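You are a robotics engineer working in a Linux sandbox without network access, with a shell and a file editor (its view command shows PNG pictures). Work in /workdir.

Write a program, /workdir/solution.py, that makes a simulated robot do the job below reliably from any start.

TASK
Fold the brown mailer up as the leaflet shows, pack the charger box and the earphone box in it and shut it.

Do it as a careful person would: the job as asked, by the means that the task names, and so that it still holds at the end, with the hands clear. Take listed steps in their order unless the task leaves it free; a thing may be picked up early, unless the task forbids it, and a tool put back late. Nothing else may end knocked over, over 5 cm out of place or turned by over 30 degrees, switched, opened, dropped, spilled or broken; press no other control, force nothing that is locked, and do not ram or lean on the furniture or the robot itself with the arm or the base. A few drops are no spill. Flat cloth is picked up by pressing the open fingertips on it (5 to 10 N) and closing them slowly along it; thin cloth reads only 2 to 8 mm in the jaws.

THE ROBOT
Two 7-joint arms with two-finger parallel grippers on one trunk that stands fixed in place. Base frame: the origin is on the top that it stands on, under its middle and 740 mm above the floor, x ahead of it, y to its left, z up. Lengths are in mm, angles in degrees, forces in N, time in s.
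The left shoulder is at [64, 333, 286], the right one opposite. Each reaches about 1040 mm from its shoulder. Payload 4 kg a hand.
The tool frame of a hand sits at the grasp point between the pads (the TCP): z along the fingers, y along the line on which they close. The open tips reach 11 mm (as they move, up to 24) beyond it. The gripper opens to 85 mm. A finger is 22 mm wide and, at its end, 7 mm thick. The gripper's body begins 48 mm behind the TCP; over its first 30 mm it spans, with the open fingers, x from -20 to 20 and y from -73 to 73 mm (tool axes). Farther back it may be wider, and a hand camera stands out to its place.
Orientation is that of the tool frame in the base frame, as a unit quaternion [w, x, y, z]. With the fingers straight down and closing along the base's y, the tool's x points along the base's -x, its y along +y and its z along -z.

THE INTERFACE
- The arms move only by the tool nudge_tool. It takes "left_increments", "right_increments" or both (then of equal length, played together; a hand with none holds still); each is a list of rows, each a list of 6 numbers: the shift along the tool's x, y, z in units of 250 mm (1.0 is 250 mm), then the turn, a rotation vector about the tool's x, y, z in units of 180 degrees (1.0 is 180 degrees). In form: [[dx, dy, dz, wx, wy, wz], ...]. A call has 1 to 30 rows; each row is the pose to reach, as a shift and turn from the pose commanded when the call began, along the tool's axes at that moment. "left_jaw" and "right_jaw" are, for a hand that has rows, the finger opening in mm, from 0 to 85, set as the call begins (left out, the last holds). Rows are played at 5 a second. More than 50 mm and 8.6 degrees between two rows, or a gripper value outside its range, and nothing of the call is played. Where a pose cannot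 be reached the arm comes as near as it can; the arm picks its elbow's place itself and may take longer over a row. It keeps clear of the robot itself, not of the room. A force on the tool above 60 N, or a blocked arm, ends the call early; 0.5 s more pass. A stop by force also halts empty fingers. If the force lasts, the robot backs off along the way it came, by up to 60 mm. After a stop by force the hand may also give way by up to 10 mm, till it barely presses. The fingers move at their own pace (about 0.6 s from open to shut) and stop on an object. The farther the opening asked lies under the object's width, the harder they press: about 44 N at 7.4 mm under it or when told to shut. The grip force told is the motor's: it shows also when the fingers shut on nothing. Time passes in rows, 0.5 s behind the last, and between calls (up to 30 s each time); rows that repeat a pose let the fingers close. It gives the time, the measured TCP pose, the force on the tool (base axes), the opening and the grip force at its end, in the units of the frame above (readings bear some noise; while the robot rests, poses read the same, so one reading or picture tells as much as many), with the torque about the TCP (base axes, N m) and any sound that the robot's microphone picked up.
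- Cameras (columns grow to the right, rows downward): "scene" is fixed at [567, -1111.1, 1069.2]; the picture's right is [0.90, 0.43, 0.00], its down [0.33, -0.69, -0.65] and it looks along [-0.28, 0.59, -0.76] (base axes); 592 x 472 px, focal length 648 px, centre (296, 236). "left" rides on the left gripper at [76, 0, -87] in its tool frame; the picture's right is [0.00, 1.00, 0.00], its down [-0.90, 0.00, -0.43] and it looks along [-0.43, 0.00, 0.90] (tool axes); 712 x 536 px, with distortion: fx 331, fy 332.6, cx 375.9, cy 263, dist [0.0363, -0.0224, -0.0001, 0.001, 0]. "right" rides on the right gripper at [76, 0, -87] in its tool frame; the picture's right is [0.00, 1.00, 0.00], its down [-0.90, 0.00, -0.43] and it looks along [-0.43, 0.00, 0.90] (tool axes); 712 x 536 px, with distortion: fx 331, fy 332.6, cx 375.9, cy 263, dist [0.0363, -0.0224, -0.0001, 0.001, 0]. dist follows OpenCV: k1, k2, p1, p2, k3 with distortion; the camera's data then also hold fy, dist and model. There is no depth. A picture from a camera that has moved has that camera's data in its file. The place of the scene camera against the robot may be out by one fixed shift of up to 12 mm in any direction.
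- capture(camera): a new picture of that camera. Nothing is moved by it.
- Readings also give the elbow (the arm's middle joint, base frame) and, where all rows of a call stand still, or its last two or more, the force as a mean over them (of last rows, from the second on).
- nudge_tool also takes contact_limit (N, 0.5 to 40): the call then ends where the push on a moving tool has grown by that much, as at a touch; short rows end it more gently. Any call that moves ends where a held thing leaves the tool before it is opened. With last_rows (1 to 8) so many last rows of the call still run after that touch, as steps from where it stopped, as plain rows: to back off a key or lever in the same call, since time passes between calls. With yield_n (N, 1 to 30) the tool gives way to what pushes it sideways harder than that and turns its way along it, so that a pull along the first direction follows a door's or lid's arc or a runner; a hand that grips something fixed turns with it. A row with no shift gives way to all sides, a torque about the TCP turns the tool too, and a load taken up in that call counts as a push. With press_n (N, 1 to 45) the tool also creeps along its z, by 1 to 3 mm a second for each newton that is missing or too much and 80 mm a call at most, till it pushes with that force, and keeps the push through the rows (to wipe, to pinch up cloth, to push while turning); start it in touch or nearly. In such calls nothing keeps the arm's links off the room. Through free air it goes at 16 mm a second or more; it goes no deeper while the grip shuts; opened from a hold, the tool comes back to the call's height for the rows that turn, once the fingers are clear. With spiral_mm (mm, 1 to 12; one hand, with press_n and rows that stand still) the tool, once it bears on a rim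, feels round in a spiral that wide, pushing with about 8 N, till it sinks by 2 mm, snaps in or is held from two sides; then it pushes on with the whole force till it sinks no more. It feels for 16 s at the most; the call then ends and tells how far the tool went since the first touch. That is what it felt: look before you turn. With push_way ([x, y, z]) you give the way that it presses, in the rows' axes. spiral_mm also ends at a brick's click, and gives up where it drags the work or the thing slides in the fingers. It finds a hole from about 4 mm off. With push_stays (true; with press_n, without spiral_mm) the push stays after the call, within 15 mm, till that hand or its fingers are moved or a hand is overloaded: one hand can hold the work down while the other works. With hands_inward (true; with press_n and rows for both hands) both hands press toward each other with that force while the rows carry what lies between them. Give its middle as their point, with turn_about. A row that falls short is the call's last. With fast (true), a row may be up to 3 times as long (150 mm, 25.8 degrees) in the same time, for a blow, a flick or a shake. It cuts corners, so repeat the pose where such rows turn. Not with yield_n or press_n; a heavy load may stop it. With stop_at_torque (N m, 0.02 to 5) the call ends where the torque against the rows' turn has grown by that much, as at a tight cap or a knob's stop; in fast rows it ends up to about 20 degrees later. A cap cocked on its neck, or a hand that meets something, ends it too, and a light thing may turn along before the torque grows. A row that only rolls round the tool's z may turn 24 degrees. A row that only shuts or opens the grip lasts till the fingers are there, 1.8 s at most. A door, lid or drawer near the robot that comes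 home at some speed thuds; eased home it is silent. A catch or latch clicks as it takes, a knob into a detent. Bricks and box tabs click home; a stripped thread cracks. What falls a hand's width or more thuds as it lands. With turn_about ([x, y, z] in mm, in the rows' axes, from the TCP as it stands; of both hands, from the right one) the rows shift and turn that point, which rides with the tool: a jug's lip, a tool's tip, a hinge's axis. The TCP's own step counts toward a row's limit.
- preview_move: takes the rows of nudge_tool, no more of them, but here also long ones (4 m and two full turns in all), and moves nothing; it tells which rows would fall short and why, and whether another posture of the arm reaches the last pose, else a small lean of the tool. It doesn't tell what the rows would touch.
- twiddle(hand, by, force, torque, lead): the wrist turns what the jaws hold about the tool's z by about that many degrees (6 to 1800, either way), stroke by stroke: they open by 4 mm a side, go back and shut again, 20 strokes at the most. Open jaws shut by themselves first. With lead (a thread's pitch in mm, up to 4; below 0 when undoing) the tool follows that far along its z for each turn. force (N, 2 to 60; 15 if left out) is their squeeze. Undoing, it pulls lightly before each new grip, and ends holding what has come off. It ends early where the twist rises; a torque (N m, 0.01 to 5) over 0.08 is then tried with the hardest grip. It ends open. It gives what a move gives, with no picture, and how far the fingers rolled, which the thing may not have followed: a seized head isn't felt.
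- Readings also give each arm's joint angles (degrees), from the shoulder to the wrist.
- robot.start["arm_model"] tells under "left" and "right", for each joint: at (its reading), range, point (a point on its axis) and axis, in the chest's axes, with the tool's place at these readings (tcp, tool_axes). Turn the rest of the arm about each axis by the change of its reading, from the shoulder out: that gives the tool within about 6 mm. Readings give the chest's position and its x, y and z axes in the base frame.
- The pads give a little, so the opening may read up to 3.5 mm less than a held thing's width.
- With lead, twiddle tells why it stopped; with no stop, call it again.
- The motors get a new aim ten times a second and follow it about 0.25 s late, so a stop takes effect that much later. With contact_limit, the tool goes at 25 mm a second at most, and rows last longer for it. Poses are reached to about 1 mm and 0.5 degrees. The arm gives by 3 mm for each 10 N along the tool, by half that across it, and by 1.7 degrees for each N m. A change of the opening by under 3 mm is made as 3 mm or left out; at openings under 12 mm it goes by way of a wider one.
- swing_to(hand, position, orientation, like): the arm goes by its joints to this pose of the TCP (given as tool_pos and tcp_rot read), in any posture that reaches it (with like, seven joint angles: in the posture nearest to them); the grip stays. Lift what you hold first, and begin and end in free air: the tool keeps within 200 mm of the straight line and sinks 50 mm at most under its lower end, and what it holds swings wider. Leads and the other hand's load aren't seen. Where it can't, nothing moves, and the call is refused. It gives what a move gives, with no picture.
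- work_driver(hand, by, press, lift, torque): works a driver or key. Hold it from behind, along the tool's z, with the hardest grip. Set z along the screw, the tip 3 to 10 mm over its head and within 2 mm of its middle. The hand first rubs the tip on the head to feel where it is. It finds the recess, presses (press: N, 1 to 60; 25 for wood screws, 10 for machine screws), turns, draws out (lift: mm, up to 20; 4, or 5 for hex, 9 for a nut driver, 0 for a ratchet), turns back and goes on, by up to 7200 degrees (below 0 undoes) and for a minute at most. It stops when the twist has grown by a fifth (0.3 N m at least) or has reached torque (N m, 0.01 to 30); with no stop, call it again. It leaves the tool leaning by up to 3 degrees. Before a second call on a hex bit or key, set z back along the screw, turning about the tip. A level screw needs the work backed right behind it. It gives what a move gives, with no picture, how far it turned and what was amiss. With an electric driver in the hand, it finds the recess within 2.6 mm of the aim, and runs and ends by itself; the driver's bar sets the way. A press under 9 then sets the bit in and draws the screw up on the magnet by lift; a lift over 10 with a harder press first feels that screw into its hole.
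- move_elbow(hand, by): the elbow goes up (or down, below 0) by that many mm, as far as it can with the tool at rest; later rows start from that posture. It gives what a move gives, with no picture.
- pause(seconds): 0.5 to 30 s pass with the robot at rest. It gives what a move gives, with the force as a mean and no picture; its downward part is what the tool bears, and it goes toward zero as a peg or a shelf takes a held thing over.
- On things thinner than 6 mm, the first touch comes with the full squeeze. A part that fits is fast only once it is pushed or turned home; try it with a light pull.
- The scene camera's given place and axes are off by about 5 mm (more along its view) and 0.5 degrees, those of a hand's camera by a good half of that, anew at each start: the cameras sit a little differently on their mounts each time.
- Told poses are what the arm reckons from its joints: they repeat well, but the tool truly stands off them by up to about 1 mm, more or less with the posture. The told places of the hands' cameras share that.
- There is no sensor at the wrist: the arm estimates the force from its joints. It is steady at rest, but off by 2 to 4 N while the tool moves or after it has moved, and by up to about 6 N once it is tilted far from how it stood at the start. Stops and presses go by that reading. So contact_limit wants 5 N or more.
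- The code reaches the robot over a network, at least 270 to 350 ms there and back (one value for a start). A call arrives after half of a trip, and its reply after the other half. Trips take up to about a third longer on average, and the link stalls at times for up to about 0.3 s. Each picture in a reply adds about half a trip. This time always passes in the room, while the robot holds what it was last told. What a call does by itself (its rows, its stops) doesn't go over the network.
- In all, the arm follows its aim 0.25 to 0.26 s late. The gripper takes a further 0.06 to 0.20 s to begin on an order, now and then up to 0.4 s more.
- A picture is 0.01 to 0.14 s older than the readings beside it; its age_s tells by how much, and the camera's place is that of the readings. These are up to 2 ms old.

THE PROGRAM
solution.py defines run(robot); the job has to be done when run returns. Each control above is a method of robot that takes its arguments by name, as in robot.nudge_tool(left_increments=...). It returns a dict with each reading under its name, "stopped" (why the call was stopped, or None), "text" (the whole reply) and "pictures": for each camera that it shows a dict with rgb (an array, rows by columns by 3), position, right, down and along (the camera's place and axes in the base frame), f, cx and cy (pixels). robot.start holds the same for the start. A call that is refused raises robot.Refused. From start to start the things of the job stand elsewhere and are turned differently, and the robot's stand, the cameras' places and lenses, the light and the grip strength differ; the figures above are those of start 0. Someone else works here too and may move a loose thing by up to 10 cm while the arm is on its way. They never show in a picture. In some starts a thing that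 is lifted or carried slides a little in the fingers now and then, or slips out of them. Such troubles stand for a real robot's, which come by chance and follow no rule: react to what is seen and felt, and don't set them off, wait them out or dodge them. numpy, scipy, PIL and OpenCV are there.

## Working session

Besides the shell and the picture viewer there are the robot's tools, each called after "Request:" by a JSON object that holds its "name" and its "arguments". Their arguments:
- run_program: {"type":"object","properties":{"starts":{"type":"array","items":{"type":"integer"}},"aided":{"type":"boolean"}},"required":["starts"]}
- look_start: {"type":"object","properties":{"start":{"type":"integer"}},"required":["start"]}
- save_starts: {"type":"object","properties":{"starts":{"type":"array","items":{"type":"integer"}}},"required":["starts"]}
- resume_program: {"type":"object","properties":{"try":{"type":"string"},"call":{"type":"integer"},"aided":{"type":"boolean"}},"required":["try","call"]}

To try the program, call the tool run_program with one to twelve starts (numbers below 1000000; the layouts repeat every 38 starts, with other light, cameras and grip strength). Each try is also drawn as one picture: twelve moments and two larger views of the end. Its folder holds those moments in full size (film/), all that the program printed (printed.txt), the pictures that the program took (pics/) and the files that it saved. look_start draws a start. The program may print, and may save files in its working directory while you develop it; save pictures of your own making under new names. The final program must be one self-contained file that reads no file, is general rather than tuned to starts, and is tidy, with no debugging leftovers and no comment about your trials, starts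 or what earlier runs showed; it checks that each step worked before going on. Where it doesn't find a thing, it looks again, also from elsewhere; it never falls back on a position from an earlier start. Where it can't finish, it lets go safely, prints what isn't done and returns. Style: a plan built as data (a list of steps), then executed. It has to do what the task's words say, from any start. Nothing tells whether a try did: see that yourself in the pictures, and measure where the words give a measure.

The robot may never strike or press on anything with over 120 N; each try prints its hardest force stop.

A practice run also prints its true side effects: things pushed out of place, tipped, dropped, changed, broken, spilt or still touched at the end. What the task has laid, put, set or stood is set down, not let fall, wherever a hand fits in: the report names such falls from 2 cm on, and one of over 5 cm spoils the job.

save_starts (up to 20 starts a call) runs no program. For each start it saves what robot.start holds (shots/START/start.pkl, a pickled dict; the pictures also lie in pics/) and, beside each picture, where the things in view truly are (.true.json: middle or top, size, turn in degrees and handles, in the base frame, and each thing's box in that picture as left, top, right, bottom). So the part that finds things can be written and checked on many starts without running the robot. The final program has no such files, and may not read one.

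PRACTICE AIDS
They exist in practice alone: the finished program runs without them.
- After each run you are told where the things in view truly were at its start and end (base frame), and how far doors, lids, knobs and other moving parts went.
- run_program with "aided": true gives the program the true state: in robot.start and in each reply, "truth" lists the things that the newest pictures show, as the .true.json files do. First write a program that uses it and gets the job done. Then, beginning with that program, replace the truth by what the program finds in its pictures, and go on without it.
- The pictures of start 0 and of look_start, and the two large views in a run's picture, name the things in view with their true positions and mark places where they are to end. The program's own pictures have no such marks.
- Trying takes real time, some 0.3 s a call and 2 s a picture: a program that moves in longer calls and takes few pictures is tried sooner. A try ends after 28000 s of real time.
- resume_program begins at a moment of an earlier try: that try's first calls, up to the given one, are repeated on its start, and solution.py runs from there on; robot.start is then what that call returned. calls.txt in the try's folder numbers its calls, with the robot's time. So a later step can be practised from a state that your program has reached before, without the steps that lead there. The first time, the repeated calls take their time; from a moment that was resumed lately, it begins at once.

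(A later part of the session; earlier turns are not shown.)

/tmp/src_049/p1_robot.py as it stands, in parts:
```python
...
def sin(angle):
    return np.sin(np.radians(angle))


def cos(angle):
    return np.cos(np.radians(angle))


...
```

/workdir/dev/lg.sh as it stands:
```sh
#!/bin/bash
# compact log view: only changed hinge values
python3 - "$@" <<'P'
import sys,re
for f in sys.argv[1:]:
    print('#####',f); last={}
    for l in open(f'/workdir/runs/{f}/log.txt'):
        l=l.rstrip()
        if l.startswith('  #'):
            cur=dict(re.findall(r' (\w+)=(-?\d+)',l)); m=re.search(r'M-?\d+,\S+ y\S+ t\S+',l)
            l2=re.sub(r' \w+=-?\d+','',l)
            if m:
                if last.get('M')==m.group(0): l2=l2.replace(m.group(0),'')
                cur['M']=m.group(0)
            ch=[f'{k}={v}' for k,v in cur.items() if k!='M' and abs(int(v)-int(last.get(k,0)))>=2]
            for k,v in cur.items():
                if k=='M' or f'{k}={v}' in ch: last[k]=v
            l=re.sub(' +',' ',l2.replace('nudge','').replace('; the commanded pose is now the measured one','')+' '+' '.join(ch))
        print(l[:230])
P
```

View /workdir/runs/049_start132/film.png

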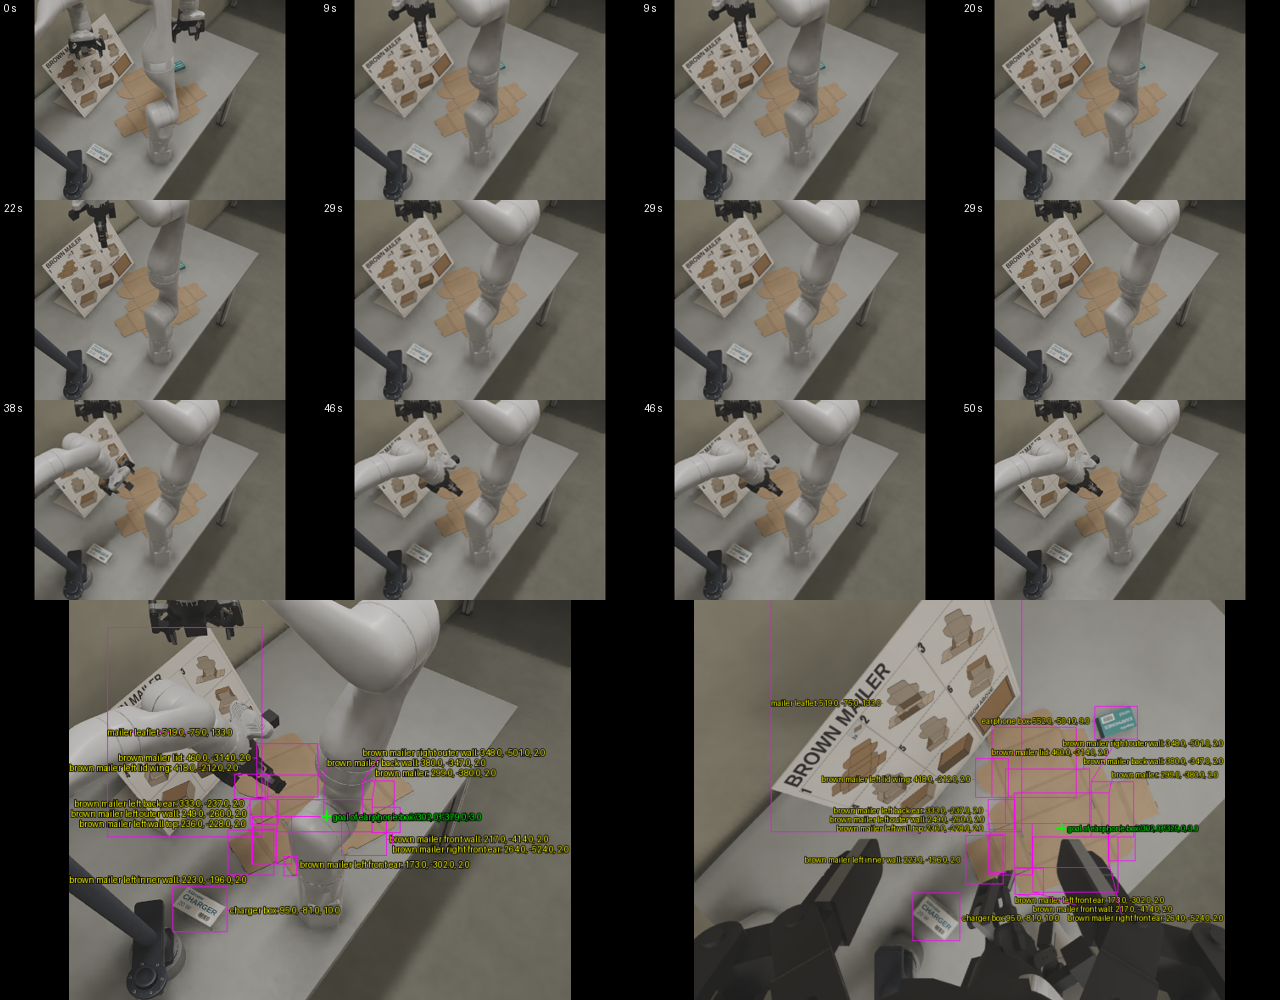

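```bash
cd /workdir; for n in 116 118 120 124 126 127 143 146; do echo "#### $n"; grep -n "HALT\|force\|truly\|blocked\|short by\|thud\|Traceback" runs/049_start$n/log.txt | cut -c1-200 | sed 's/ M[-0-9].* \(stopped\|left hand\|right hand\)/ \1/' ; tail -1 runs/049_start$n/log.txt | python3 -c "
import sys,re,numpy as np
from numpy import array
T=eval(sys.stdin.read()[4:]); m=T['mailer']; c,s=np.cos(np.radians(m[2])),np.sin(np.radians(m[2]))
print({k:round(v) for k,v in T['folds'].items() if k in('lid','flap','back wall','front wall','left wing','right wing')},[(np.round([[c,s],[-s,c]]@(b[:2]-m[:2]),1),b[3:]) for b in T['boxes'].values()])"; done
```

```text
#### 116
389:HALT the left hand has lost the charger box
394:   truly [ 412. -154.] [10.  0.]
401:   truly [ 412. -154.] [10.  0.]
436:   truly [46.  5.] [13.  0.]
472:   truly [-26.   7.] [12.  0.]
{'front wall': 89, 'back wall': 91, 'lid': 91, 'flap': 88, 'left wing': 89, 'right wing': 93} [(array([47.6,  5. ]), array([13.,  0.])), (array([-29.6,  32.2]), array([12.,  0.]))]
#### 118
426:   truly [46.4  3.7] [13.  0.]
457:   truly [-26.3   5.6] [12.  0.]
474:  #415 982s nudge L4 g60.8 l[0 3 6] r[-1 -1 1] stopped in row 4 (left hand): the force on the tool 
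486:HALT the mailer has been moved
{'front wall': 89, 'back wall': 91, 'lid': 91, 'flap': 88, 'left wing': 91, 'right wing': 91} [(array([52.6, 25.6]), array([13.,  0.])), (array([-28. ,   8.1]), array([12.,  0.]))]
#### 120
35:HALT the left hand has lost the earphone box
448:   truly [43.1  5.3] [13.  0.]
477:   truly [-27.8   8.2] [12.  0.]
{'front wall': 90, 'back wall': 91, 'lid': 91, 'flap': 88, 'left wing': 91, 'right wing': 92} [(array([46.3, 28.1]), array([13.,  0.])), (array([-24.9,  33.4]), array([12.,  0.]))]
#### 124
424:   truly [45.1  4.2] [13.  0.]
450:   truly [-26.9   4.5] [12.  0.]
{'front wall': 89, 'back wall': 91, 'lid': 92, 'flap': 88, 'left wing': 91, 'right wing': 91} [(array([43.3, 26.1]), array([13.,  0.])), (array([-28.5,  20.1]), array([12.,  0.]))]
#### 126
407:HALT the left hand has lost the charger box
412:   truly [ 366.5 -716.8] [10.  0.]
418:   truly [ 366.5 -716.8] [10.  0.]
424:   truly [ 366.5 -716.8] [10.  0.]
429:   truly [ 366.5 -716.8] [10.  0.]
435:   truly [ 366.5 -716.8] [10.  0.]
441:   truly [ 366.5 -716.8] [10.  0.]
479:   truly [45.4  5.4] [13.  0.]
509:   truly [-28.2   6.8] [12.  0.]
{'front wall': 90, 'back wall': 91, 'lid': 92, 'flap': 88, 'left wing': 91, 'right wing': 90} [(array([48. , 28.9]), array([13.,  0.])), (array([-25. ,  30.7]), array([12.,  0.]))]
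#### 127
434:HALT the left hand didn't get hold of the charger box
469:   truly [46.9  5.2] [13.  0.]
497:   truly [-25.7   5.6] [12.  0.]
{'front wall': 89, 'back wall': 91, 'lid': 92, 'flap': 88, 'left wing': 90, 'right wing': 91} [(array([50. , 16.9]), array([13.,  0.])), (array([-22.3,  22.3]), array([12.,  0.]))]
#### 143
51:HALT the right hand didn't get through: stopped in row 10 (right hand): the held thing left the tool; the commanded pose is now the measured one
219:HALT the mailer wasn't found where it should be
446:   truly [45.  6.] [13.  0.]
474:   truly [-27.   5.] [12.  0.]
{'front wall': 89, 'back wall': 91, 'lid': 91, 'flap': 88, 'left wing': 89, 'right wing': 92} [(array([46.8,  5.5]), array([13.,  0.])), (array([-27.3,  24.6]), array([12.,  0.]))]
#### 146
433:   truly [46.9  5.2] [13.  0.]
462:   truly [-25.5   7.8] [12.  0.]
{'front wall': 89, 'back wall': 91, 'lid': 91, 'flap': 88, 'left wing': 90, 'right wing': 92} [(array([47.8,  4.5]), array([13.,  0.])), (array([-28.3,  17.2]), array([12.,  0.]))]
```

```bash
cd /workdir; cat src/p5_vision.py
```

```text
# ---------------------------------------------------------------- seeing

CAMERAS = ("scene", *HANDS)
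FLAW_SPREAD = {"scene": np.array([8, 8, 10, 0.5, 0.5, 0.5]),       # how far cameras may sit off
               **dict.fromkeys(HANDS, np.array([2.5, 2.5, 3.5, 0.3, 0.3, 0.3]))}
ROUND = np.arange(0.0, 360.0, 30.0)
FINGER_LINKS = [(k, k + 1) for k in (0, 1, 2, 3, 5, 6, 7, 8)] + [(3, 8), (4, 9)]


def blurred(image, sigma):
    return cv2.GaussianBlur(image, (0, 0), sigma)


def ramp(values, low, high):
    return np.clip(2 * (values - low) / (high - low) - 1, -1, 1)


def looked_up(image, pixels, how=cv2.INTER_LINEAR):
    """The image's values at those pixels, and zero outside it."""
    count = pixels.size // 2
    spots = np.resize(np.float32(pixels.clip(-9, 9999)), (count // 1000 + 1, 1000, 2))
    values = cv2.remap(image, spots, None, how).reshape(-1, *image.shape[2:])
    return values[:count].reshape(pixels.shape[:-1] + image.shape[2:])


def robot_balls(reading, poses):
    """Balls, (x, y, z, radius) each, that fill the outline of the whole robot."""
    rods = [(np.r_[a, r], np.r_[b, r]) for a, b, r in STAND]
    for hand in HANDS:
        balls = np.c_[hand_balls(poses[hand]), RADII[:IN_HAND]]
        elbow = np.r_[reading[hand + "_elbow"], 58]
        rods += [(balls[a], balls[b]) for a, b in FINGER_LINKS] + [(ball, ball) for ball in balls]
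        rods += [(balls[-1], elbow), (elbow, np.r_[SHOULDER[hand], 58])]
    return np.concatenate([np.linspace(a, b, int(3 * norm(b - a) / a[3]) + 1) for a, b in rods])


class View:
    """A picture, with its camera's place and how far each pixel sees past the robot."""

    def __init__(self, camera, picture, balls, flaws):
        self.camera, self.flaws = camera, flaws
        self.position = np.array(picture["position"], float)
        self.axes = np.array([picture[axis] for axis in ("right", "down", "along")], float)
        self.focal = np.array([picture["f"], picture.get("fy", picture["f"])])
        self.centre = np.array([picture["cx"], picture["cy"]])
        self.dist = picture.get("dist", np.zeros(5))
        self.rgb = np.asarray(picture["rgb"], np.float32) + 2
        self.free = np.full(self.rgb.shape[:2], 9999, np.float32)
        self.hide(balls)

    def hide(self, balls):
        """Count what lies behind these balls as unseen."""
        offsets = balls[:, :3] - self.position
        distance = norm(offsets)
        rows = np.flatnonzero((distance > 1.25 * balls[:, 3]) & (offsets @ self.axes[2] > 0.3 * distance))
        rows = rows[np.argsort(-distance[rows])]
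        rims = stack(cos(ROUND), sin(ROUND)) @ np.linalg.svd(offsets[rows, None])[2][:, 1:]
        rims = self.project(balls[rows, None, :3] + balls[rows, None, 3:] * rims)[0]
        free = np.full_like(self.free, 9999)
        for rim, near in zip(np.int32(rims.clip(-3000, 3000)), (distance - balls[:, 3])[rows]):
            cv2.fillConvexPoly(free, rim, float(near))
        self.free = np.minimum(self.free, free)

    def project(self, points):
        """The pixels at which points show, and their distances."""
        flaw = self.flaws[self.camera]
        axes = self.axes.T @ cv2.Rodrigues(np.radians(flaw[3:]))[0]
        p = (points - self.position) @ axes - flaw[:3]
        x, y = np.moveaxis(p[..., :2] / np.maximum(p[..., 2:], 1.0), -1, 0)
        k1, k2, p1, p2, k3 = self.dist
        r = np.minimum(x * x + y * y, 2.3)
        gain = 1 + r * (k1 + r * (k2 + r * k3)) + 2 * (p1 * y + p2 * x).clip(-0.01, 0.01)
        return self.centre + self.focal * stack(x * gain + p2 * r, y * gain + p1 * r), norm(p)

    def shows(self, points):
        pixels, distance = self.project(points)
        return pixels, looked_up(self.free, pixels, cv2.INTER_NEAREST) > distance

    def develop(self, grey):
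        """Work out what each pixel looks like, given the camera's colour for plain grey."""
        rgb = self.rgb / grey
        red, green, blue = np.moveaxis(np.log(blurred(rgb, 1.5)), -1, 0)
        slope = np.hypot(*np.gradient(np.log(blurred(rgb.mean(-1), 1.0) + 15)))
        brown = ramp(red - green, 0.04, 0.11)
        teal = ramp(green - red, 0.1, 0.3)
        printed = ramp(blurred(np.float32(slope > 0.02), 3.0), 0.1, 0.6)
        self.looks = {
            "brown": brown, "teal": teal, "grey": ramp((red + green) / 2 - blue, 0.07, 0.02),
            "not brown": -brown, "printed white": np.minimum(printed, -np.maximum(brown, teal))}
        self.warmth = blurred(rgb @ np.float32([2, -1, -1]), 1.0) / 65
        self.shade = 2 * np.log(blurred(rgb, 0.8) + 15)


def plain_grey(views):
    """A camera's colour for the table: the least yellow of what lies round the robot."""
    ground = stack(*np.meshgrid(np.arange(-200, 500, 6), np.arange(-500, 500, 6)), 0)
    colours = []
    for view in views:
        pixels, shown = view.shows(ground)
        colours.append(looked_up(blurred(view.rgb, 2.5), pixels[shown]))
    colours = np.log(np.concatenate(colours).clip(1))
    colours = colours[colours[:, 1] > np.percentile(colours[:, 1], 40)]
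    tints = colours - colours[:, 1:2]
    yellow = tints[:, 0] / 2 - tints[:, 2]
    return np.float32(np.exp(np.median(tints[yellow <= np.percentile(yellow, 35)], 0)))


def evidence(views, look, points):
    """How much points have that look in the views that show them, from -1 to 1."""
    total, count = 0.0, 0.3
    for view in views:
        pixels, shown = view.shows(points)
        total, count = total + shown * looked_up(view.looks[look], pixels), count + shown
    return np.float32(total / count)


def search(views, look, inside, outside, centre, reach, turns, step):
    """Places round a centre, and how well a thing with that look inside alone fits each."""
    points = np.r_[inside, outside]
    weights = np.r_[np.ones(len(inside)) / len(inside), -np.ones(len(outside)) / len(outside)]
    half, margin = int(reach / step), int(norm(points[:, :2]).max() / step) + 1
    count = 2 * half + 1
    line = step * np.arange(-half - margin, half + margin + 1)
    x, y = np.meshgrid(centre[0] + line, centre[1] + line, indexing="ij")
    layers = {z: evidence(views, look, stack(x, y, z)) for z in set(points[:, 2])}
    scores = np.zeros((len(turns), count, count), np.float32)
    for score, turn in zip(scores, turns):
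        cells = np.round(turned(points, turn) / step).astype(int) + margin
        for (i, j), z, weight in zip(cells, points[:, 2], np.float32(weights)):
            score += weight * layers[z][i:i + count, j:j + count]
    kept = np.s_[margin:-margin, margin:-margin]
    best = scores.argmax(0)
    return stack(x[kept], y[kept], np.asarray(turns)[best]).reshape(-1, 3), scores.max(0).ravel()


def along_sides(corners, spacing):
    """Points along a polygon's sides, and each side's direction."""
    points, ways = [], []
    for a, b in zip(corners, np.roll(corners, -1, 0)):
        count = int(np.ceil(norm(b - a) / spacing))
        points += [a + (b - a) * (k + 0.5) / count for k in range(count)]
        ways += [(b - a) / norm(b - a) for _ in range(count)]
    return np.array(points), np.array(ways)


def rectangle(half, z):
    return np.array([(x * half[0], y * half[1], z) for x, y in ((1, 1), (-1, 1), (-1, -1), (1, -1))])


def lattice(half, counts, z):
    x, y = np.meshgrid(*(np.linspace(-h, h, n) for h, n in zip(half, counts)))
    return stack(x.ravel(), y.ravel(), z)


class Solid:
    """The edges of a stiff thing's faces.  Its state is its place."""
    gain, slack = 1.0, 0.6      # how much a step in brightness counts, and how true its edges lie

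    def __init__(self, faces, spacing):
        rows = [(*point, *way, *np.cross(face[1] - face[0], face[2] - face[1]))
                for face in faces for point, way in zip(*along_sides(face, spacing))]
        self.points, self.ways, self.normals = np.split(np.array(rows), 3, 1)

    def frame(self, place):
        return to_base(place * [0, 0, 1], np.eye(3)), place * [1, 1, 0]

    def edges(self, state):
        axes, origin = self.frame(state)
        return self.points @ axes + origin, self.ways @ axes

    def sight(self, state, eye):
        """Which edge points an eye sees; none is known to stand against a plain ground."""
        axes, origin = self.frame(state)
        facing = (((eye - origin) @ axes.T - self.points) * self.normals).sum(-1) > 0
        return facing, np.zeros(self.points.shape)


class Held(Solid):
    """A box in a hand.  Its state is the grip: the hand's pose in the box's frame."""

    def __init__(self, name, hand_pose):
        super().__init__(box_faces(name), 6)
        self.hand_pose = hand_pose

    def frame(self, grip):
        axes = hand_axes(grip).T @ hand_axes(self.hand_pose)
        return axes, self.hand_pose[:3] - grip[:3] @ axes


def box_faces(name):
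    top, foot = (rectangle(BOXES[name] / 2, z) for z in (BOXES[name][2], 0))
    return [top] + [np.array([top[k], top[k - 1], foot[k - 1], foot[k]]) for k in range(4)]


class Card:
    """The edges of both faces of the mailer.  Its state is its place and its folds."""
    gain, slack = 0.5, 1.4

    def __init__(self):
        rows = []
        for index, (name, panel) in enumerate(PANELS.items()):
            for point, way in zip(*along_sides(panel.outline, 9)):
                out = np.cross(way, UP)
                out *= np.sign(out @ (point - panel.outline.mean(0)))
                across = [k for k, (other, next_to) in enumerate(PANELS.items())
                          if other != name and next_to.gap(point + 0.6 * out) < 0.1 - CARD / 2]
                joined = [max(k, index) for k in across if name == PANELS[NAMES[k]].parent
                          or panel.parent == NAMES[k]]
                if joined or not across:
                    rows += [(index, max(joined, default=0), face, *point, *way, *out)
                             for face in (1, -1)]
        rows = np.array(rows)
        self.panel, self.crease, self.face = rows[:, :3].astype(int).T
        self.points, self.ways, self.outs = np.split(rows[:, 3:], 3, 1)

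    def local(self, state):
        """In the mailer's frame: the points, and each one's panel's rotation."""
        frames = list(panel_frames(dict(zip(NAMES, state[3:]))).values())[1:]
        matrices, shifts = (np.array(part)[self.panel] for part in zip(*frames))
        mitre = np.tan(np.radians(state[3:].clip(-100, 100) / 2))[self.crease, None]
        points = self.points + CARD / 2 * self.face[:, None] * (UP - mitre * self.outs)
        return np.einsum("nij,nj->ni", matrices, points) + shifts, matrices

    def edges(self, state):
        points, matrices = self.local(state)
        ways = np.einsum("nij,nj->ni", matrices, self.ways)
        return to_base(state[:3], points), to_base(state[:3] * [0, 0, 1], ways)

    def sight(self, state, eye):
        """Which contours an eye sees and, for those on the whole card's rim, the way out."""
        points, matrices = self.local(state)
        eye, folds = to_local(state[:3], eye), dict(zip(NAMES, state[3:]))
        rays = np.einsum("nij,ni->nj", matrices, eye - points)
        faces, cuts = self.face * rays[:, 2] > 0, (rays * self.outs).sum(-1) > 0
        seen = np.where(self.crease, faces & (self.face * state[3:][self.crease] < -25), faces != cuts)
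        out = np.cross(rays, self.ways)
        out *= np.sign((out * (self.outs + self.face[:, None] * UP)).sum(-1, keepdims=True))
        out = np.einsum("nij,nj->ni", matrices, out / np.maximum(norm(out), 1e-6)[:, None])
        beside, rim = points + 1.6 * out, np.zeros(len(points), bool)
        seen[seen] = ~behind_card(beside[seen], eye, folds)
        rim[seen] = ~behind_card(4 * beside[seen] - 3 * eye, eye, folds)
        return seen, to_base(state[:3] * [0, 0, 1], out * rim[:, None])


NAMES = list(PANELS)
MAILER = Card()
PROFILE = np.linspace(-1, 1, 25)


def matches(view, shape, state, reach):
    """Where a view shows the shape's edges, within that reach of where they are expected.

    Gives the edge points looked for, the pixels found, their normals, the pixels a mm and
    how clear each is.  On the card's rim, only an edge at which the brown ends will do.
    """
    points, ways = shape.edges(state)
    seen, outward = shape.sight(state, view.position)
    pixels, distance = view.project(points)
    along, out = (view.project(points + step)[0] - pixels for step in (ways, outward))
    scale = view.focal[0] / distance
    normals = turned(along, 90) / np.maximum(norm(along), 1e-6)[:, None]
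    normals[(normals * out).sum(-1) < 0] *= -1
    width = np.clip(reach * scale, 3, 48)[:, None]
    ends = pixels[:, None] + (width * [-1.1, 0, 1.1])[..., None] * normals[:, None]
    seen &= (looked_up(view.free, ends, cv2.INTER_NEAREST) > distance[:, None]).all(-1)
    rows = np.flatnonzero(seen & (norm(along) > 0.3 * scale))
    pixels, normals, along, width, rim = (
        part[rows] for part in (pixels, normals, along, width, outward.any(-1)))
    line = pixels[:, None] + (width * PROFILE)[..., None] * normals[:, None]
    half = np.maximum(width / 12, 1.2)[..., None] * normals[:, None]

    def beside(image, offset):
        return np.mean([np.atleast_3d(looked_up(image, line + by * along[:, None] + offset))
                        for by in (-3, -1, 1, 3)], 0)
    edge, weight = shape.gain * norm(beside(view.shade, -half) - beside(view.shade, half)), 1.0
    if rim.any():
        edge += rim[:, None] * (beside(view.warmth, -half) - beside(view.warmth, half))[..., 0]
        within, beyond = (beside(view.looks["brown"], by * half)[:, 1:-1, 0] for by in (-3, 3))
        weight = np.where(rim[:, None], (1 + within) * (1 - beyond) / 4, 1)
    peaks = (edge[:, 1:-1] >= edge[:, :-2]) & (edge[:, 1:-1] >= edge[:, 2:])
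    worth = peaks * weight * edge[:, 1:-1] * np.exp(-PROFILE[1:-1] ** 2)
    top, each = worth.argmax(-1) + 1, np.arange(len(rows))
    before, peak, after = (edge[each, top + k] for k in (-1, 0, 1))
    fine = np.clip((after - before) / np.maximum(4 * peak - 2 * (before + after), 1e-6), -1, 1)
    found = line[each, top] + fine[:, None] * width / 12 * normals
    return rows, found, normals, scale[rows], (ramp(worth.max(-1), 0.05, 0.16) + 1) / 2


@dataclass
class Fit:
    state: np.ndarray
    doubt: np.ndarray       # the standard error of each figure of the state
    met: np.ndarray         # how well each edge point that was looked for was found, from 0 to 1
    lead: float = 0.0       # by how much its score beats that of any other reading

    def share(self):
        return self.met.sum() / (len(self.met) + 2)

    def score(self):
        return (self.met - 0.42).sum()


def align(views, shape, guess, spread, reaches, cameras=()):
    """Fit a shape's state to the edges in the views; those cameras' flaws are fitted too."""
    free, flaws = np.flatnonzero(spread), views[0].flaws
    scales = np.concatenate([spread[free], *(FLAW_SPREAD[camera] for camera in cameras)])
    figures = np.concatenate([0 * free, *(flaws[camera] for camera in cameras)]) / scales

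    def state_of(figures):
        change, state = figures * scales, guess.astype(float)
        state[free] += change[:len(free)]
        flaws.update(zip(cameras, change[len(free):].reshape(-1, 6)))
        return state

    def misses(figures):
        points = shape.edges(state_of(figures))[0]
        return np.concatenate([((view.project(points[rows])[0] - found) * normals).sum(-1)
                               for view, (rows, found, normals, *_) in zip(views, seen)])

    for reach in reaches:
        seen = [matches(view, shape, state_of(figures), reach) for view in views]
        *_, scale, clarity = (np.concatenate(part) for part in zip(*seen))
        noise = np.hypot(0.4, max(shape.slack, reach / 5) * scale)
        miss = misses(figures) / noise
        slopes = np.array([(misses(figures + 0.01 * unit) / noise - miss) / 0.01
                           for unit in np.eye(len(figures))])
        change = np.zeros(len(figures))
        for _ in range(6):
            agree = clarity / (1 + ((miss + change @ slopes) / 2) ** 2) ** 2
            weighted = slopes * agree / 6
            stiffness = weighted @ slopes.T + np.eye(len(figures))
            change = -np.linalg.solve(stiffness, weighted @ miss + figures)
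        figures = figures + change
    doubt = np.zeros(len(guess))
    doubt[free] = (np.sqrt(np.diag(np.linalg.inv(stiffness))) * scales)[:len(free)]
    return Fit(state_of(figures), doubt, agree)


def board(half, heights):
    """Points on the leaflet's board."""
    points = np.array([(x, 0, z) for z in heights for x in np.multiply(half, LEAFLET[0])], float)
    points[:, 1] = points[:, 2] * np.tan(np.radians(LEAFLET_RAKE)) - LEAFLET[1]
    return points


def find_table(views):
    inside, outside = (along_sides(rectangle(TABLE + by, 0), 45)[0] for by in (-22, 22))
    places, scores = search(views, "grey", np.r_[inside, lattice(TABLE - 90, (16, 8), 0)], outside,
                            (0, 0), 640, np.arange(-90, 90, 2.0), 12)
    bases = np.array([SHOULDER[hand] for hand in HANDS])
    scores[(np.abs(to_local(places[:, None], bases)[..., :2]) > TABLE + 30).any((1, 2))] = -9
    fit = align(views, Solid([rectangle(TABLE, 0)], 25), places[scores.argmax()],
                np.array([15, 15, 1.5]), (25, 14, 8))
    return fit.state if fit.share() > 0.25 and fit.doubt[:2].max() < 12 else None


def find_leaflet(views, table):
    """The table, turned so that the leaflet stands toward its +y edge, and the leaflet."""
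    columns, rows = np.array([-0.64, 0, 0.64]), np.array([42, 120, 196])      # of its drawings
    drawings = board(np.r_[columns - 0.08, columns + 0.08], np.r_[rows - 9, rows + 9])
    paper = np.r_[board((-0.95, -0.32, 0.32, 0.95), np.r_[rows, 84, 160]), board(columns, (84, 160))]
    shape = Solid([board((-1, 1), (0, LEAFLET[2]))[[0, 1, 3, 2]]], 12)
    found = []
    for side in (table, table + [0, 0, 180]):
        middle = to_base(side, np.array([0, 230.0, 0]))
        places, scores = search(views, "grey", paper, drawings, middle, 560,
                                side[2] + np.arange(-33, 34, 3.0), 7)
        scores[(np.abs(to_local(side, places)[:, :2] - [0, 230]) > [560, 90]).any(-1)] = -9
        fit = align(views, shape, places[scores.argmax()], np.array([8, 8, 2]), (12, 8, 5))
        found.append((scores.max() + fit.share(), side, fit.state))
    merit, side, place = max(found, key=lambda choice: choice[0])
    return (side, place) if merit > 1.05 else (table, None)


def card_patches(folds, spacing):
    """For each panel, points all over it."""
    flat = stack(*np.meshgrid(np.arange(-230, 231, spacing), np.arange(-119, 286, spacing)), CARD / 2)
    frames = panel_frames(folds)
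    return [flat[panel.gap(flat) <= -CARD / 2] @ frames[name][0].T + frames[name][1]
            for name, panel in PANELS.items()]


def find_card(views, folds, centre, reach, turns):
    """The place at which the mailer, so folded, covers the most that is brown."""
    points = np.concatenate(card_patches(folds, 19))
    points[:, 2] = 2 + 12 * np.round(points[:, 2] / 12)
    places, scores = search(views, "brown", points, points[:0], centre, reach, turns, 6)
    return places[scores.argmax()] if scores.max() > 0.25 else None


def fold_spreads(folds, loose):
    """How far each fold may be off; what lies flat or is locked in a rolled side stays so."""
    spreads = {name: 12.0 if name in loose else 4.0 * (outline[:, 2].max() > 8)
               for name, outline in outlines(folds).items()}
    for side in SIDES:
        if folds[f"{side} outer wall"] > 78:
            locked = ("front ear", "back ear", "wall top", "inner wall", "outer wall")
            spreads.update({f"{side} {part}": 0.0 for part in locked})
            spreads[f"{side} outer wall"] = 12.0 * (f"{side} outer wall" in loose)
    if "lid" not in loose:
        spreads["lid"] /= 3
    return list(spreads.values())


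def fit_card(views, place, folds, loose=()):
    """The mailer as the views show it near that place; the loose panels may be well off."""
    return align(views, MAILER, np.r_[place, list(folds.values())],
                 np.r_[6, 6, 2.5, fold_spreads(folds, loose)], (16, 11, 7, 5, 4))


def folds_of(fit):
    return dict(zip(NAMES, fit.state[3:]))


def read_card(views, place, folds, guesses):
    """The best fit for these guesses at the folds; the first is the likeliest."""
    fits = [fit_card(views, place, {**folds, **guess}, guess) for guess in guesses]
    scores = np.array([fit.score() + 4 * (fit is fits[0]) for fit in fits])
    best = fits[scores.argmax()]
    rivals = [np.abs(fit.state - best.state)[3:].max() > 15 for fit in fits]
    return replace(best, lead=scores.max() - scores[rivals].max(initial=-999))


BOX_STARTS = [(0, 0), (0, -20), (0, 20), (-18, 0), (18, 0), (0, 90)]     # shift along it, turn


def find_packed(views, name, mailer, others):
    """The place of a box in the tray, beside those others, in the mailer's frame, or None."""
    top = lattice(BOXES[name][:2] / 2 - 3, (9, 5), BOXES[name][2] + CARD)
    places, scores = search(views, "not brown", top, top[:0], mailer, 90, np.arange(0, 180, 10.0), 4)
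    places = np.c_[to_local(mailer, places)[:, :2], places[:, 2] - mailer[2]]
    scores[(np.abs(to_base(places[:, None], top)[..., :2]) > TRAY[:2]).any((1, 2))] = -9
    for other in others:
        scores[norm(places[:, :2] - other[:2]) < 48] = -9
    log('   packed', name, places[scores.argmax()], '%.2f' % scores.max())
    return places[scores.argmax()] if scores.max() > 0.25 else None


def find_box(views, name, centre, reach, allowed):
    """The place of a box that lies flat on the table, or None."""
    half, top = BOXES[name][:2] / 2, BOXES[name][2]
    look = "teal" if name == "earphone box" else "printed white"
    inside = np.r_[lattice(half - 7, (7, 4), top), lattice(half - 7, (5, 3), 0)]
    places, scores = search(views, look, inside, along_sides(rectangle(half + 26, top / 2), 30)[0],
                            centre, reach, np.arange(0, 180, 10.0), 4)
    scores[~allowed(places)] = -9
    shape, fits = Solid(box_faces(name), 6), []
    for _ in range(3):
        place, score = places[scores.argmax()], scores.max()
        scores[norm(places[:, :2] - place[:2]) < 45] = -9
        for along, turn in BOX_STARTS * bool(score > 0.2):
            guess = place + np.r_[along * cos(place[2]), along * sin(place[2]), turn]
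            fit = align(views, shape, guess, np.array([10, 10, 15]), (12, 10, 7, 5, 3))
            fits.append((fit.share() + 0.3 * score, fit))
            if fit.share() > 0.8:
                break
    merit, fit = max(fits, key=lambda choice: choice[0], default=(0, None))
    log('   box', name, np.round([100*f[0] for f in fits]), fit and round(fit.share(), 2), fit and fit.doubt)
    return fit.state if merit > 0.85 else None


class Eyes:
    """Takes pictures, and keeps what has been learnt about the cameras."""

    def __init__(self, arms):
        self.arms = arms
        self.flaws = {camera: np.zeros(6) for camera in CAMERAS}
        self.greys = {}

    def views_of(self, reply):
        balls = robot_balls(self.arms.reading, {hand: self.arms.measured(hand) for hand in HANDS})
        return [View(camera, picture, balls, self.flaws) for camera, picture in reply["pictures"].items()]

    def capture(self, *cameras):
        return [view for camera in cameras
                for view in self.views_of(self.arms.robot.capture(camera=camera))]

    def balance(self, views):
        self.greys = {camera: plain_grey([view for view in views if view.camera == camera])
                      for camera in CAMERAS}

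    def developed(self, views, scene):
        for view in views:
            view.develop(self.greys[view.camera])
        if scene.leaflet is not None:
            hide(views, to_base(scene.leaflet, board(np.linspace(-1, 1, 22), range(0, 266, 17))), 16)
        return views


def hide(views, points, radius):
    for view in views:
        view.hide(np.c_[points, np.full(len(points), radius)])


def hide_card(views, scene):
    """Count what lies behind the raised panels as unseen."""
    points = np.concatenate(card_patches(scene.folds, 7))
    hide(views, to_base(scene.mailer, points[points[:, 2] > 22]), 5)
```

```bash
cd /workdir; dev/lg.sh 049_start118 | cut -c1-200 | grep -v "   box \|at call" | awk '/== shut/ {p=1} p' ; dev/lg.sh 049_start143 | cut -c1-200 | grep -v "at call" | grep -B22 -A14 "HALT" | head -110
```

```text
== shut
 room 25.2 left hold [-50.   69.6  42.   90.  -32.9  19.    0. ] way [-41.5  57.4 196.6 180.   14.    8.   60. ]
 #403 954s R21 g0.0 l[0 0 -1] r[0 1 0] 
 #404 955s R1 g0.0 l[0 0 -1] r[-1 0 0] 
 #405 960s R19 g0.0 l[0 0 -1] r[0 0 2] 
 #406 962s move_ l[0 0 -1] r[-1 0 1] right hand out of reach, approached as far as the arm can: row 1 
 #407 964s R6 g0.0 l[0 0 -1] r[-2 -2 0] M241,-118,2 y150 t0 
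 #408 969s L19 g60.8 l[0 2 0] r[-2 -1 0] 
   see [409, 410, 411] 0.2s 0.74 n403 lead99 err [-0.   1.1  0.5]
 work
 #412 972s L3 g60.8 l[0 1 0] r[-1 -1 0] 
 #413 977s L20 g61.2 l[1 4 3] r[-3 -3 1] M240,-120,2 y150 t0 B=91 Lid=54 T=109
 #414 981s L13 g66.8 l[-6 3 39] r[-2 -1 1] M256,-97,2 y152 t0 lag[ 3.1 9.1 -23.9] Lid=59 T=100
   short 25.3
 #415 982s L4 g60.8 l[0 3 6] r[-1 -1 1] M257,-96,2 y152 t0 stopped in row 4 (left hand): the force on the tool passed its limit at 62 N (the readings are from after the stop) F=91 T=110
 #416 998s pause l[0 3 6] r[-1 -1 1] M257,-97,2 y152 t0 
 #417 1000s L6 g58.8 l[1 0 0] r[-1 -1 1] M257,-96,2 y152 t0 stopped in row 3 (left hand): the held thing left the tool F=89 Lid=52 Ri=87 T=77
 #418 1001s L4 g58.8 l[0 0 0] r[-1 -1 1] M262,-90,2 y155 t0 Lid=40 T=60
 #419 1005s L13 g58.8 l[1 0 1] r[-1 -1 1] M253,-2,2 y167 t0 Lid=56
 #420 1008s move_ l[0 0 1] r[-1 -1 1] M254,0,2 y167 t0 left hand out of reach, approached as far as the arm can: row 1 
   view left [ 279.1   -1.2  128.1 -120.1   -0.1   30.1   60. ]
   see [421, 422] 1.7s 0.72 n343 lead77 err [0.6 2.4 0.4]
 room 41.0 left hold [-50.   69.6  42.   90.  -32.9  19.    0. ] way [-40.  -34.5 117.2 180.    0.    4.1  60. ]
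 #423 1016s L16 g58.8 l[0 0 0] r[-1 -1 1] M258,9,2 y171 t0 Lid=34
 #424 1018s move_ l[0 1 -2] r[-1 -1 1] left hand out of reach, approached as far as the arm can: row 1 
   see [425, 426, 427] 0.4s 0.49 n525 lead99 err [ 0.2  2.4 -0. ] Lid 55/34
HALT the mailer has been moved
 #428 1023s R6 g0.0 l[0 1 -2] r[-1 1 0] 
 #429 1027s L15 g58.8 l[1 0 -1] r[-1 1 0] 
   view left [262.4  54.4 162.1  90.2  -0.1  29.9  60. ]
   see [430, 431] 0.9s 0.67 n506 lead92 err [ 0.3  1.7 -0.4]
 room 30.2 left hold [-50.   69.7  42.  135.  -19.   32.9   0. ] way [-40.  -14.1 145.9 180.    0.    8.   60. ]
 #432 1032s R10 g0.0 l[1 0 -1] r[0 0 0] 
 #433 1035s R6 g0.0 l[1 0 -1] r[0 -2 2] 
 #434 1038s L15 g58.8 l[0 1 0] r[0 -1 2] 
   see [435, 436, 437] 0.2s 0.69 n514 lead99 err [0.1 0.2 0.4]
 work
 #438 1042s L3 g58.8 l[0 2 0] r[0 -1 2] 
 #439 1045s L13 g59.2 l[1 4 2] r[0 -3 2] M258,7,2 y170 t0 Lid=55 T=111
 #440 1049s L13 g58.8 l[0 2 5] r[0 -1 2] M263,33,2 y174 t0 lag[-1. -0.3 -2. ] Lid=90 T=89
   short 1.4
 #441 1050s L1 g59.2 l[-1 2 7] r[0 -1 2] lag[-1.1 -0.1 -3.2] 
   short 1.2
 #442 1051s L1 g59.2 l[-1 2 10] r[0 -1 2] lag[-1. -0.1 -4.1] 
   short 0.9
 #443 1052s L1 g59.6 l[-2 2 12] r[0 -1 2] lag[-1. 0.3 -4.5] 
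 #444 1068s pause l[-1 2 12] r[0 -1 2] 
 #445 1071s L9 g58.8 l[1 0 -1] r[0 -1 2] 
 #446 1074s L11 g58.8 l[1 2 -1] r[0 -1 2] 
   view left [286.2  58.1 158.7  59.9  20.9  21.1  60. ]
   see [447, 448] 0.9s 0.77 n447 lead32 err [ 1.   0.3 -0.3]
 #449 1078s R6 g0.0 l[1 2 -1] r[0 0 0] 
 #450 1082s L8 g58.8 l[0 1 0] r[0 0 0] 
   SWING left [ -7.4   8.7   0.   93.2  -7.   78.5 -71.6] -> [  2.1  10.1   2.7  92.2  -0.5  78.1 -79.2] [-0.1 -0.9  0.1] 1084.3 None
 #452 1087s R7 g0.0 l[0 0 0] r[0 0 2] 
END {'mailer': array([263.,  33., 174.]), 'folds': {'floor': 0.0, 'front wall': 89.4, 'back wall': 91.0, 'lid': 91.4, 'flap': 88.2, 'left front ear': 89.5, 'left back ear': 89.5, 'left wing': 90.8, 'l
 #26 88s R8 g74.4 l[0 -1 1] r[0 0 0] 
 #27 90s R1 g49.2 l[0 -1 1] r[0 0 0] 
 #28 92s R5 g49.2 l[0 -1 1] r[0 1 -1] lag[ 1. 1. -0.6] 
 #29 94s R4 g49.2 l[0 -2 1] r[-1 1 0] lag[1.4 1.4 0.3] 
   in hand [ 0.7 -0.9  1.5 -0.3  0.4 -0.2  0. ] [1.  0.5 1.  0.8 0.8 0.9 0. ] 0.82
   held err [-1.4 -0.4 -0.3] tilt 0.0
 #31 97s R7 g49.2 l[0 -2 1] r[-1 0 1] 
 #32 98s R1 g74.4 l[0 -1 1] r[-1 0 1] 
 #33 100s R3 g74.0 l[0 -2 1] r[0 0 0] 
   parks charger box right [ 27.   0.   8. 180. -24. -10.  74.] [ 560. -600.   90.]
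 #34 106s L7 g85.2 l[-3 -1 1] r[0 0 0] 
 #35 108s R6 g74.4 l[-3 -1 1] r[0 0 1] 
 #36 111s R6 g74.0 l[-3 -1 1] r[0 0 0] lag[ 0.3 0.1 -1.5] 
 #37 114s R13 g74.4 l[-3 0 1] r[-1 1 0] 
 #38 116s move_ l[-3 -1 1] r[-1 1 0] right hand out of reach, approached as far as the arm can: row 1 
   box charger box [ 72.  74.  46. 107.  21.  19.  20.  19.  22.  26.  47.  36.  41.  37.  44.  36.] 0.82 [0.2 0.2 0.4]
   found charger box [ 15.9 129.3 152. ] err [-0.1  0.3 -0. ] z,tilt [10.  0.] in mailer [169.7 389.6]
 #40 120s R8 g74.0 l[-3 -1 1] r[0 1 1] 
 #41 122s R1 g54.0 l[-3 -1 1] r[0 1 1] 
 #42 123s R5 g54.0 l[-3 -1 1] r[-1 1 -1] 
 #43 126s R10 g54.0 l[-3 -1 1] r[-1 1 -1] lag[-1. 0.3 1. ] 
 #44 129s R12 g0.0 l[-3 -1 1] r[0 0 1] stopped in row 10 (right hand): the held thing left the tool 
HALT the right hand didn't get through: stopped in row 10 (right hand): the held thing left the tool; the commanded pose is now the measured one
 #45 131s R2 g0.0 l[-3 -1 1] r[0 1 1] 
   view right [ 505.3 -511.1  121.   -89.9   -0.1  -29.9    0. ]
   box charger box [111. 111.  67.  93.  94.  65.  59.  56.  50.  80.  51.  50.  36.  44.  42.  40.  33.  31.] 0.69 [0.2 0.4 0.4]
   found charger box [ 464.3 -442.9   97.7] err [ 0.3 -0.9 -0.3] z,tilt [10.  0.] in mailer [ -16.7 -311.8]
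 #48 135s R8 g0.0 l[-4 -1 1] r[0 1 0] 
   view right [ 291.1 -282.7  145.4  -60.    21.2  -21.     0. ]
   see [49, 50] 0.5s 0.80 n321 lead70 err [-0.   0.5 -0.5]
   parks charger box right [ 0.  0.  5.  0.  0.  0. 74.] [ 560. -600.  -90.]
 #51 148s R20 g74.4 l[-3 -1 1] r[-1 1 0] 
 #52 149s R2 g74.4 l[-3 -1 1] r[-1 0 1] lag[-0.2 -0.1 2.2] 
 #53 150s move_ l[-3 -1 1] r[0 0 1] right hand out of reach, approached as far as the arm can: row 1 
   box charger box [129.  18.  19.  18.  18.  37.  18.  38.  47.  52.  49.  39.  35.] 0.94 [0.3 0.3 0.5]
   found charger box [ 461.9 -442.4   97.5] err [-2.1 -0.4 -0.5] z,tilt [10.  0.] in mailer [ -16.7 -311.8]
 #55 154s R8 g74.4 l[-3 -1 1] r[-1 0 1] 
--
 #169 439s R19 g33.6 l[-2 0 0] r[0 0 0] 
 #170 441s R5 g34.0 l[-2 0 0] r[-2 1 0] 
 #171 443s R1 g2.8 l[-2 0 0] r[-2 1 0] M331,435,2 y58 t0 B=90 F=89
 #172 445s L9 g0.0 l[-1 -1 3] r[-2 2 0] B=88
   see [173, 174, 175] 0.4s 0.52 n228 lead99 err [-0.6 -3.3 -0.4] Lbe -15/-25 B 94/88
 work
 #176 449s L4 g0.0 l[0 0 1] r[-2 2 0] 
 #177 455s L25 g0.0 l[0 1 1] r[-2 0 0] M330,435,2 y58 t0 B=84 Rbe=153
 #178 458s pause l[0 1 1] r[-2 0 0] 
 #179 462s L17 g0.0 l[0 0 1] r[-1 0 0] M331,435,2 y58 t0 Rbe=87
 #180 466s L15 g0.0 l[-2 0 3] r[-1 0 0] 
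 #181 469s move_ l[0 0 3] r[-1 0 0] left hand out of reach, approached as far as the arm can: row 1 
   view left [322.7 597.3 112.3 -30.3  -0.2  30.1   0. ]
   see [182, 183] 1.3s 0.38 n305 lead1 err [-0.6 -3.3 -0.4] Lbe -15/-25 B 94/83
 #184 476s L22 g0.0 l[-1 0 2] r[-1 0 0] 
 #185 479s L6 g0.0 l[0 0 2] r[-1 1 0] 
 #186 481s move_ l[0 -1 2] r[-1 0 0] left hand out of reach, approached as far as the arm can: row 1 B=82
   view left [423.9 546.4 116.7 150.4  21.1  21.    0. ]
   see [182, 183, 187] 1.7s 0.40 n458 lead6 err [-0.6 -3.3 -0.4] Lbe -15/-25 B 94/82
 #188 486s L13 g0.0 l[-1 0 0] r[-1 0 0] 
   view left [406.4 570.6 193.5  59.6  21.2  21.2   0. ]
   see [182, 183, 187, 189] 2.1s 0.44 n580 lead14 err [-0.6 -3.3 -0.4] Lbe -15/-25 B 94/82
HALT the mailer wasn't found where it should be
 #190 490s R1 g34.0 l[-1 0 0] r[-1 0 0] F=86
 #191 493s R6 g34.0 l[-1 0 0] r[0 0 0] 
 #192 496s R15 g34.0 l[-1 0 0] r[0 1 0] 
   view right [348.5 396.4 268.4 -30.1   0.1 -30.   34. ]
   see [193, 194] 1.3s 0.56 n287 lead12 err [-1.6 -0.1  0.1] Lbe -15/-25 B 92/82
== right front ear
 room 30.5 left hold [-52.  -56.5  26.    0.  -24.   -0.   34. ] way [ 138. -105.   27.    0.   18.    0.    0.]
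 #195 503s R13 g34.0 l[-1 0 0] r[-1 0 0] lag[-0.6 0.8 -1.3] 
 #196 504s R5 g34.0 l[-1 0 0] r[0 0 0] 
 #197 506s R1 g2.8 l[-1 0 0] r[1 0 0] M330,436,2 y58 t0 F=89
 #198 508s L4 g0.0 l[-1 0 0] r[0 0 0] 
   see [199, 200, 201] 0.1s 0.68 n179 lead99 err [-2.4 -1.2 -0.2] Lbe -15/-25 B 89/82
 work
 #202 512s L4 g0.0 l[-1 0 1] r[0 0 0] 
```

```bash
cd /workdir; for n in 116 120 126 127; do dev/lg.sh 049_start$n | cut -c1-200 | grep -v "at call" | grep -B12 -A8 "HALT" | head -40; echo; done
```

```text
== charger box
 #339 822s R1 g34.0 l[1 0 0] r[0 0 -1] M360,320,2 y90 t0 
 #340 825s R6 g34.0 l[1 0 0] r[0 0 -1] 
 room [ -17.1  -32.4    1.6   30.    29.    28.  -574.7 -591.7 -553.6 -292.5 -273.8 -315.5]
 #341 829s L17 g74.8 l[1 0 1] r[0 0 -1] lag[-2.2 0.7 0.5] 
   box charger box [118.  16.  16.  24.  16.  16.  27.  41.  39.  41.  42.  37.  32.] 0.88 [0.3 0.3 0.4]
   found charger box [515.7 734.4  67.9] err [-0.3  0.4 -0.1] z,tilt [10.  0.] in mailer [ 414. -156.]
 #343 832s L8 g74.8 l[0 0 1] r[0 0 -1] 
 #344 835s L1 g52.0 l[0 0 1] r[0 0 -1] 
 #345 837s L5 g18.0 l[1 1 1] r[0 0 -1] stopped in row 5 (left hand): the held thing left the tool 
 #346 841s R12 g34.0 l[2 0 1] r[1 0 -1] 
 #347 845s L18 g0.0 l[0 -1 1] r[0 0 0] 
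HALT the left hand has lost the charger box
 #348 848s L7 g0.0 l[0 -1 1] r[0 0 0] lag[ 0.7 -1.4 0.5] 
   view left [352.8 394.5 271.8  -0.3 -10.8  11.1   0. ]
   box charger box [49. 46. 54. 42. 41. 45. 43. 41. 41. 41. 42. 39. 50. 38. 50. 43. 59. 31.] 0.36 [0.4 0.7 0.6]
   found charger box None err None z,tilt [10.  0.] in mailer [ 412. -154.]
   truly [ 412. -154.] [10.  0.]
   packed charger box [ 52.2  31.7 359.7] -0.49
 #351 851s L5 g0.0 l[1 0 0] r[0 0 0] 
 #352 854s L8 g0.0 l[0 1 2] r[0 0 0] 

== front wall
   parks earphone box left [-14.   0.   5. 180. -36.   0.  74.] [  80.  600. -120.]
 #23 85s L21 g74.4 l[2 -2 0] r[0 0 0] 
 #24 86s L1 g74.4 l[1 -2 0] r[0 0 0] lag[-0.6 -0.9 -1. ] 
   box earphone box [101. 101.  76.  87.  84.  76.  65.  59.  43.  37.  42.  18.  30.  33.  34.  37.  31.  23.] 0.64 [0.4 0.4 0.7]
   found earphone box [181.  334.6 122.3] err [-1.   0.6  0.3] z,tilt [9. 0.] in mailer [203.6 182.3]
 #26 89s L8 g78.0 l[3 2 26] r[0 0 0] lag[-1.2 -1.9 -8.3] 
 #27 91s L1 g52.8 l[3 0 35] r[0 0 0] lag[ -1.7 -3. -12. ] 
 #28 93s L5 g0.0 l[0 -1 -1] r[0 0 0] stopped in row 3 (left hand): the held thing left the tool 
 #29 96s L8 g0.0 l[0 0 0] r[0 0 0] 
 #30 98s move_ l[0 0 0] r[0 0 0] left hand out of reach, approached as far as the arm can: row 1 
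 #31 102s L16 g0.0 l[0 -1 1] r[0 0 0] 
HALT the left hand has lost the earphone box
 #32 104s L4 g0.0 l[0 -1 0] r[0 0 0] 
   view left [138.7 653.5 173.9  59.8  21.3  21.    0. ]
   box earphone box [100. 100.  70. 100.  81.  70.  64.  44.  54.  32.  19.  38.  50.  50.  67.  44.  60.  30.] 0.63 [0.3 0.4 0.6]
   found earphone box [222.1 292.2 133.7] err [ 0.1  1.2 -0.3] z,tilt [9. 0.] in mailer [189.3 125.3]
 #35 107s R7 g85.2 l[0 0 0] r[0 0 -1] 
   view right [292.3  27.  144.3 -60.1  21.4 -20.8  85. ]
   see [36, 37] 0.5s 0.83 n329 lead79 err [ 0.1 -0.2  0.3]
   parks charger box left [27.  0.  5.  0. 36.  0. 74.] [ 80. 600.  90.]

 #350 822s L7 g74.3 l[1 -1 0] r[0 1 -1] 
 #351 825s L13 g74.3 l[1 -1 0] r[0 1 -1] 
 #352 828s move_ l[1 0 0] r[0 1 -1] left hand out of reach, approached as far as the arm can: row 1 
   box charger box [111. 112.  47.  79.  99.  49.  50.  39.  42.  52.  66.  36.  17.  17.  17.  17.  17.  17.] 0.79 [0.3 0.3 0.5]
   found charger box [281.1 681.  120.3] err [ 2.1 -0.   0.3] z,tilt [10.  0.] in mailer [ 365.4 -712.8]
 #354 831s L8 g74.3 l[0 0 0] r[0 1 -1] 
 #355 833s L1 g52.0 l[0 0 0] r[0 1 -1] 
 #356 835s L5 g31.5 l[1 -1 0] r[0 1 -1] stopped in row 5 (left hand): the held thing left the tool 
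 #357 838s R7 g34.0 l[0 -1 0] r[0 2 0] 
   SWING right [ 78.2  -0.1   0.  117.2  -0.3  62.6  81.7] -> [ 55.6  -0.8 -23.3 117.8  -0.6  62.7  81. ] [0.3 0.1 0. ] 841.7 None
 #359 845s L9 g0.0 l[0 0 0] r[0 1 0] 
 #360 848s L9 g0.0 l[0 0 0] r[0 1 0] lag[1.5 1.1 0.9] 
HALT the left hand has lost the charger box
 #361 851s R10 g34.0 l[1 0 0] r[0 0 0] 
   view right [174.6 -71.2 273.9  90.  -15.4  -0.1  34. ]
   box charger box [59. 63. 46. 50. 51. 51. 34. 41. 41. 29. 31. 46. 53. 48. 45. 35. 42. 30.] 0.4 [0.5 0.4 0.7]
   found charger box None err None z,tilt [10.  0.] in mailer [ 366.5 -716.8]
   truly [ 366.5 -716.8] [10.  0.]
   packed charger box [-72.9  -9.9 -89.9] -0.43
 #364 855s L3 g0.0 l[1 -1 0] r[0 0 0] 
   view left [262.3  49.8 119.6  60.3  21.4  21.8   0. ]

 #371 857s R1 g33.9 l[-1 3 -3] r[0 -1 0] 
 #372 859s R6 g33.9 l[-1 4 -3] r[1 -1 2] lag[-0.4 -1.4 0.1] 
 room [  30.    29.    28.   -84.4  -99.7  -65.5 -383.  -385.4 -380.4 -369.7 -370.4 -369.1]
 #373 862s L6 g74.5 l[0 1 -3] r[0 -1 2] 
 #374 863s move_ l[0 2 -4] r[1 -2 2] left hand out of reach, approached as far as the arm can: row 1 
 #375 868s L13 g74.5 l[0 1 -3] r[0 -1 2] 
 #376 870s move_ l[0 2 -3] r[0 -1 2] left hand out of reach, approached as far as the arm can: row 1 
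   box charger box [ 80.  57. 116.  53.  47.  47.  50.  58.  49.  36.  37.  34.  36.  36.  30.] 0.8 [0.3 0.3 0.5]
   found charger box [559.8 641.1 150.4] err [-0.2  1.1  0.4] z,tilt [10.  0.] in mailer [ 662.1 -613.2]
 #378 873s L8 g74.5 l[0 0 -2] r[1 -1 2] 
 #379 875s L1 g0.0 l[0 0 -2] r[0 -1 2] 
 #380 877s L5 g74.8 l[0 0 -2] r[0 -1 2] 
HALT the left hand didn't get hold of the charger box
 #381 880s L3 g74.8 l[-1 2 -3] r[0 -1 2] lag[-1.1 0.8 -0.5] 
   view left [519.  691.5 174.1 150.3 -21.3  20.9  74. ]
   box charger box [88. 53. 95. 79. 72. 56. 38. 36. 33. 33. 31. 32. 56. 63. 47. 54. 48. 47.] 0.67 [0.3 0.2 0.3]
   found charger box [601.3 731.  150.2] err [-0.7  0.   0.2] z,tilt [10.  0.] in mailer [ 719.9 -695.1]
 #384 886s R20 g33.9 l[-1 2 -3] r[1 0 0] 
 #385 890s R13 g33.9 l[0 2 -3] r[1 0 0] 
 #386 892s move_ l[-1 2 -3] r[1 -2 0] right hand out of reach, approached as far as the arm can: row 1 
   view right [ 379.9 -155.8  209.   179.5    0.1   30.1   34. ]
```

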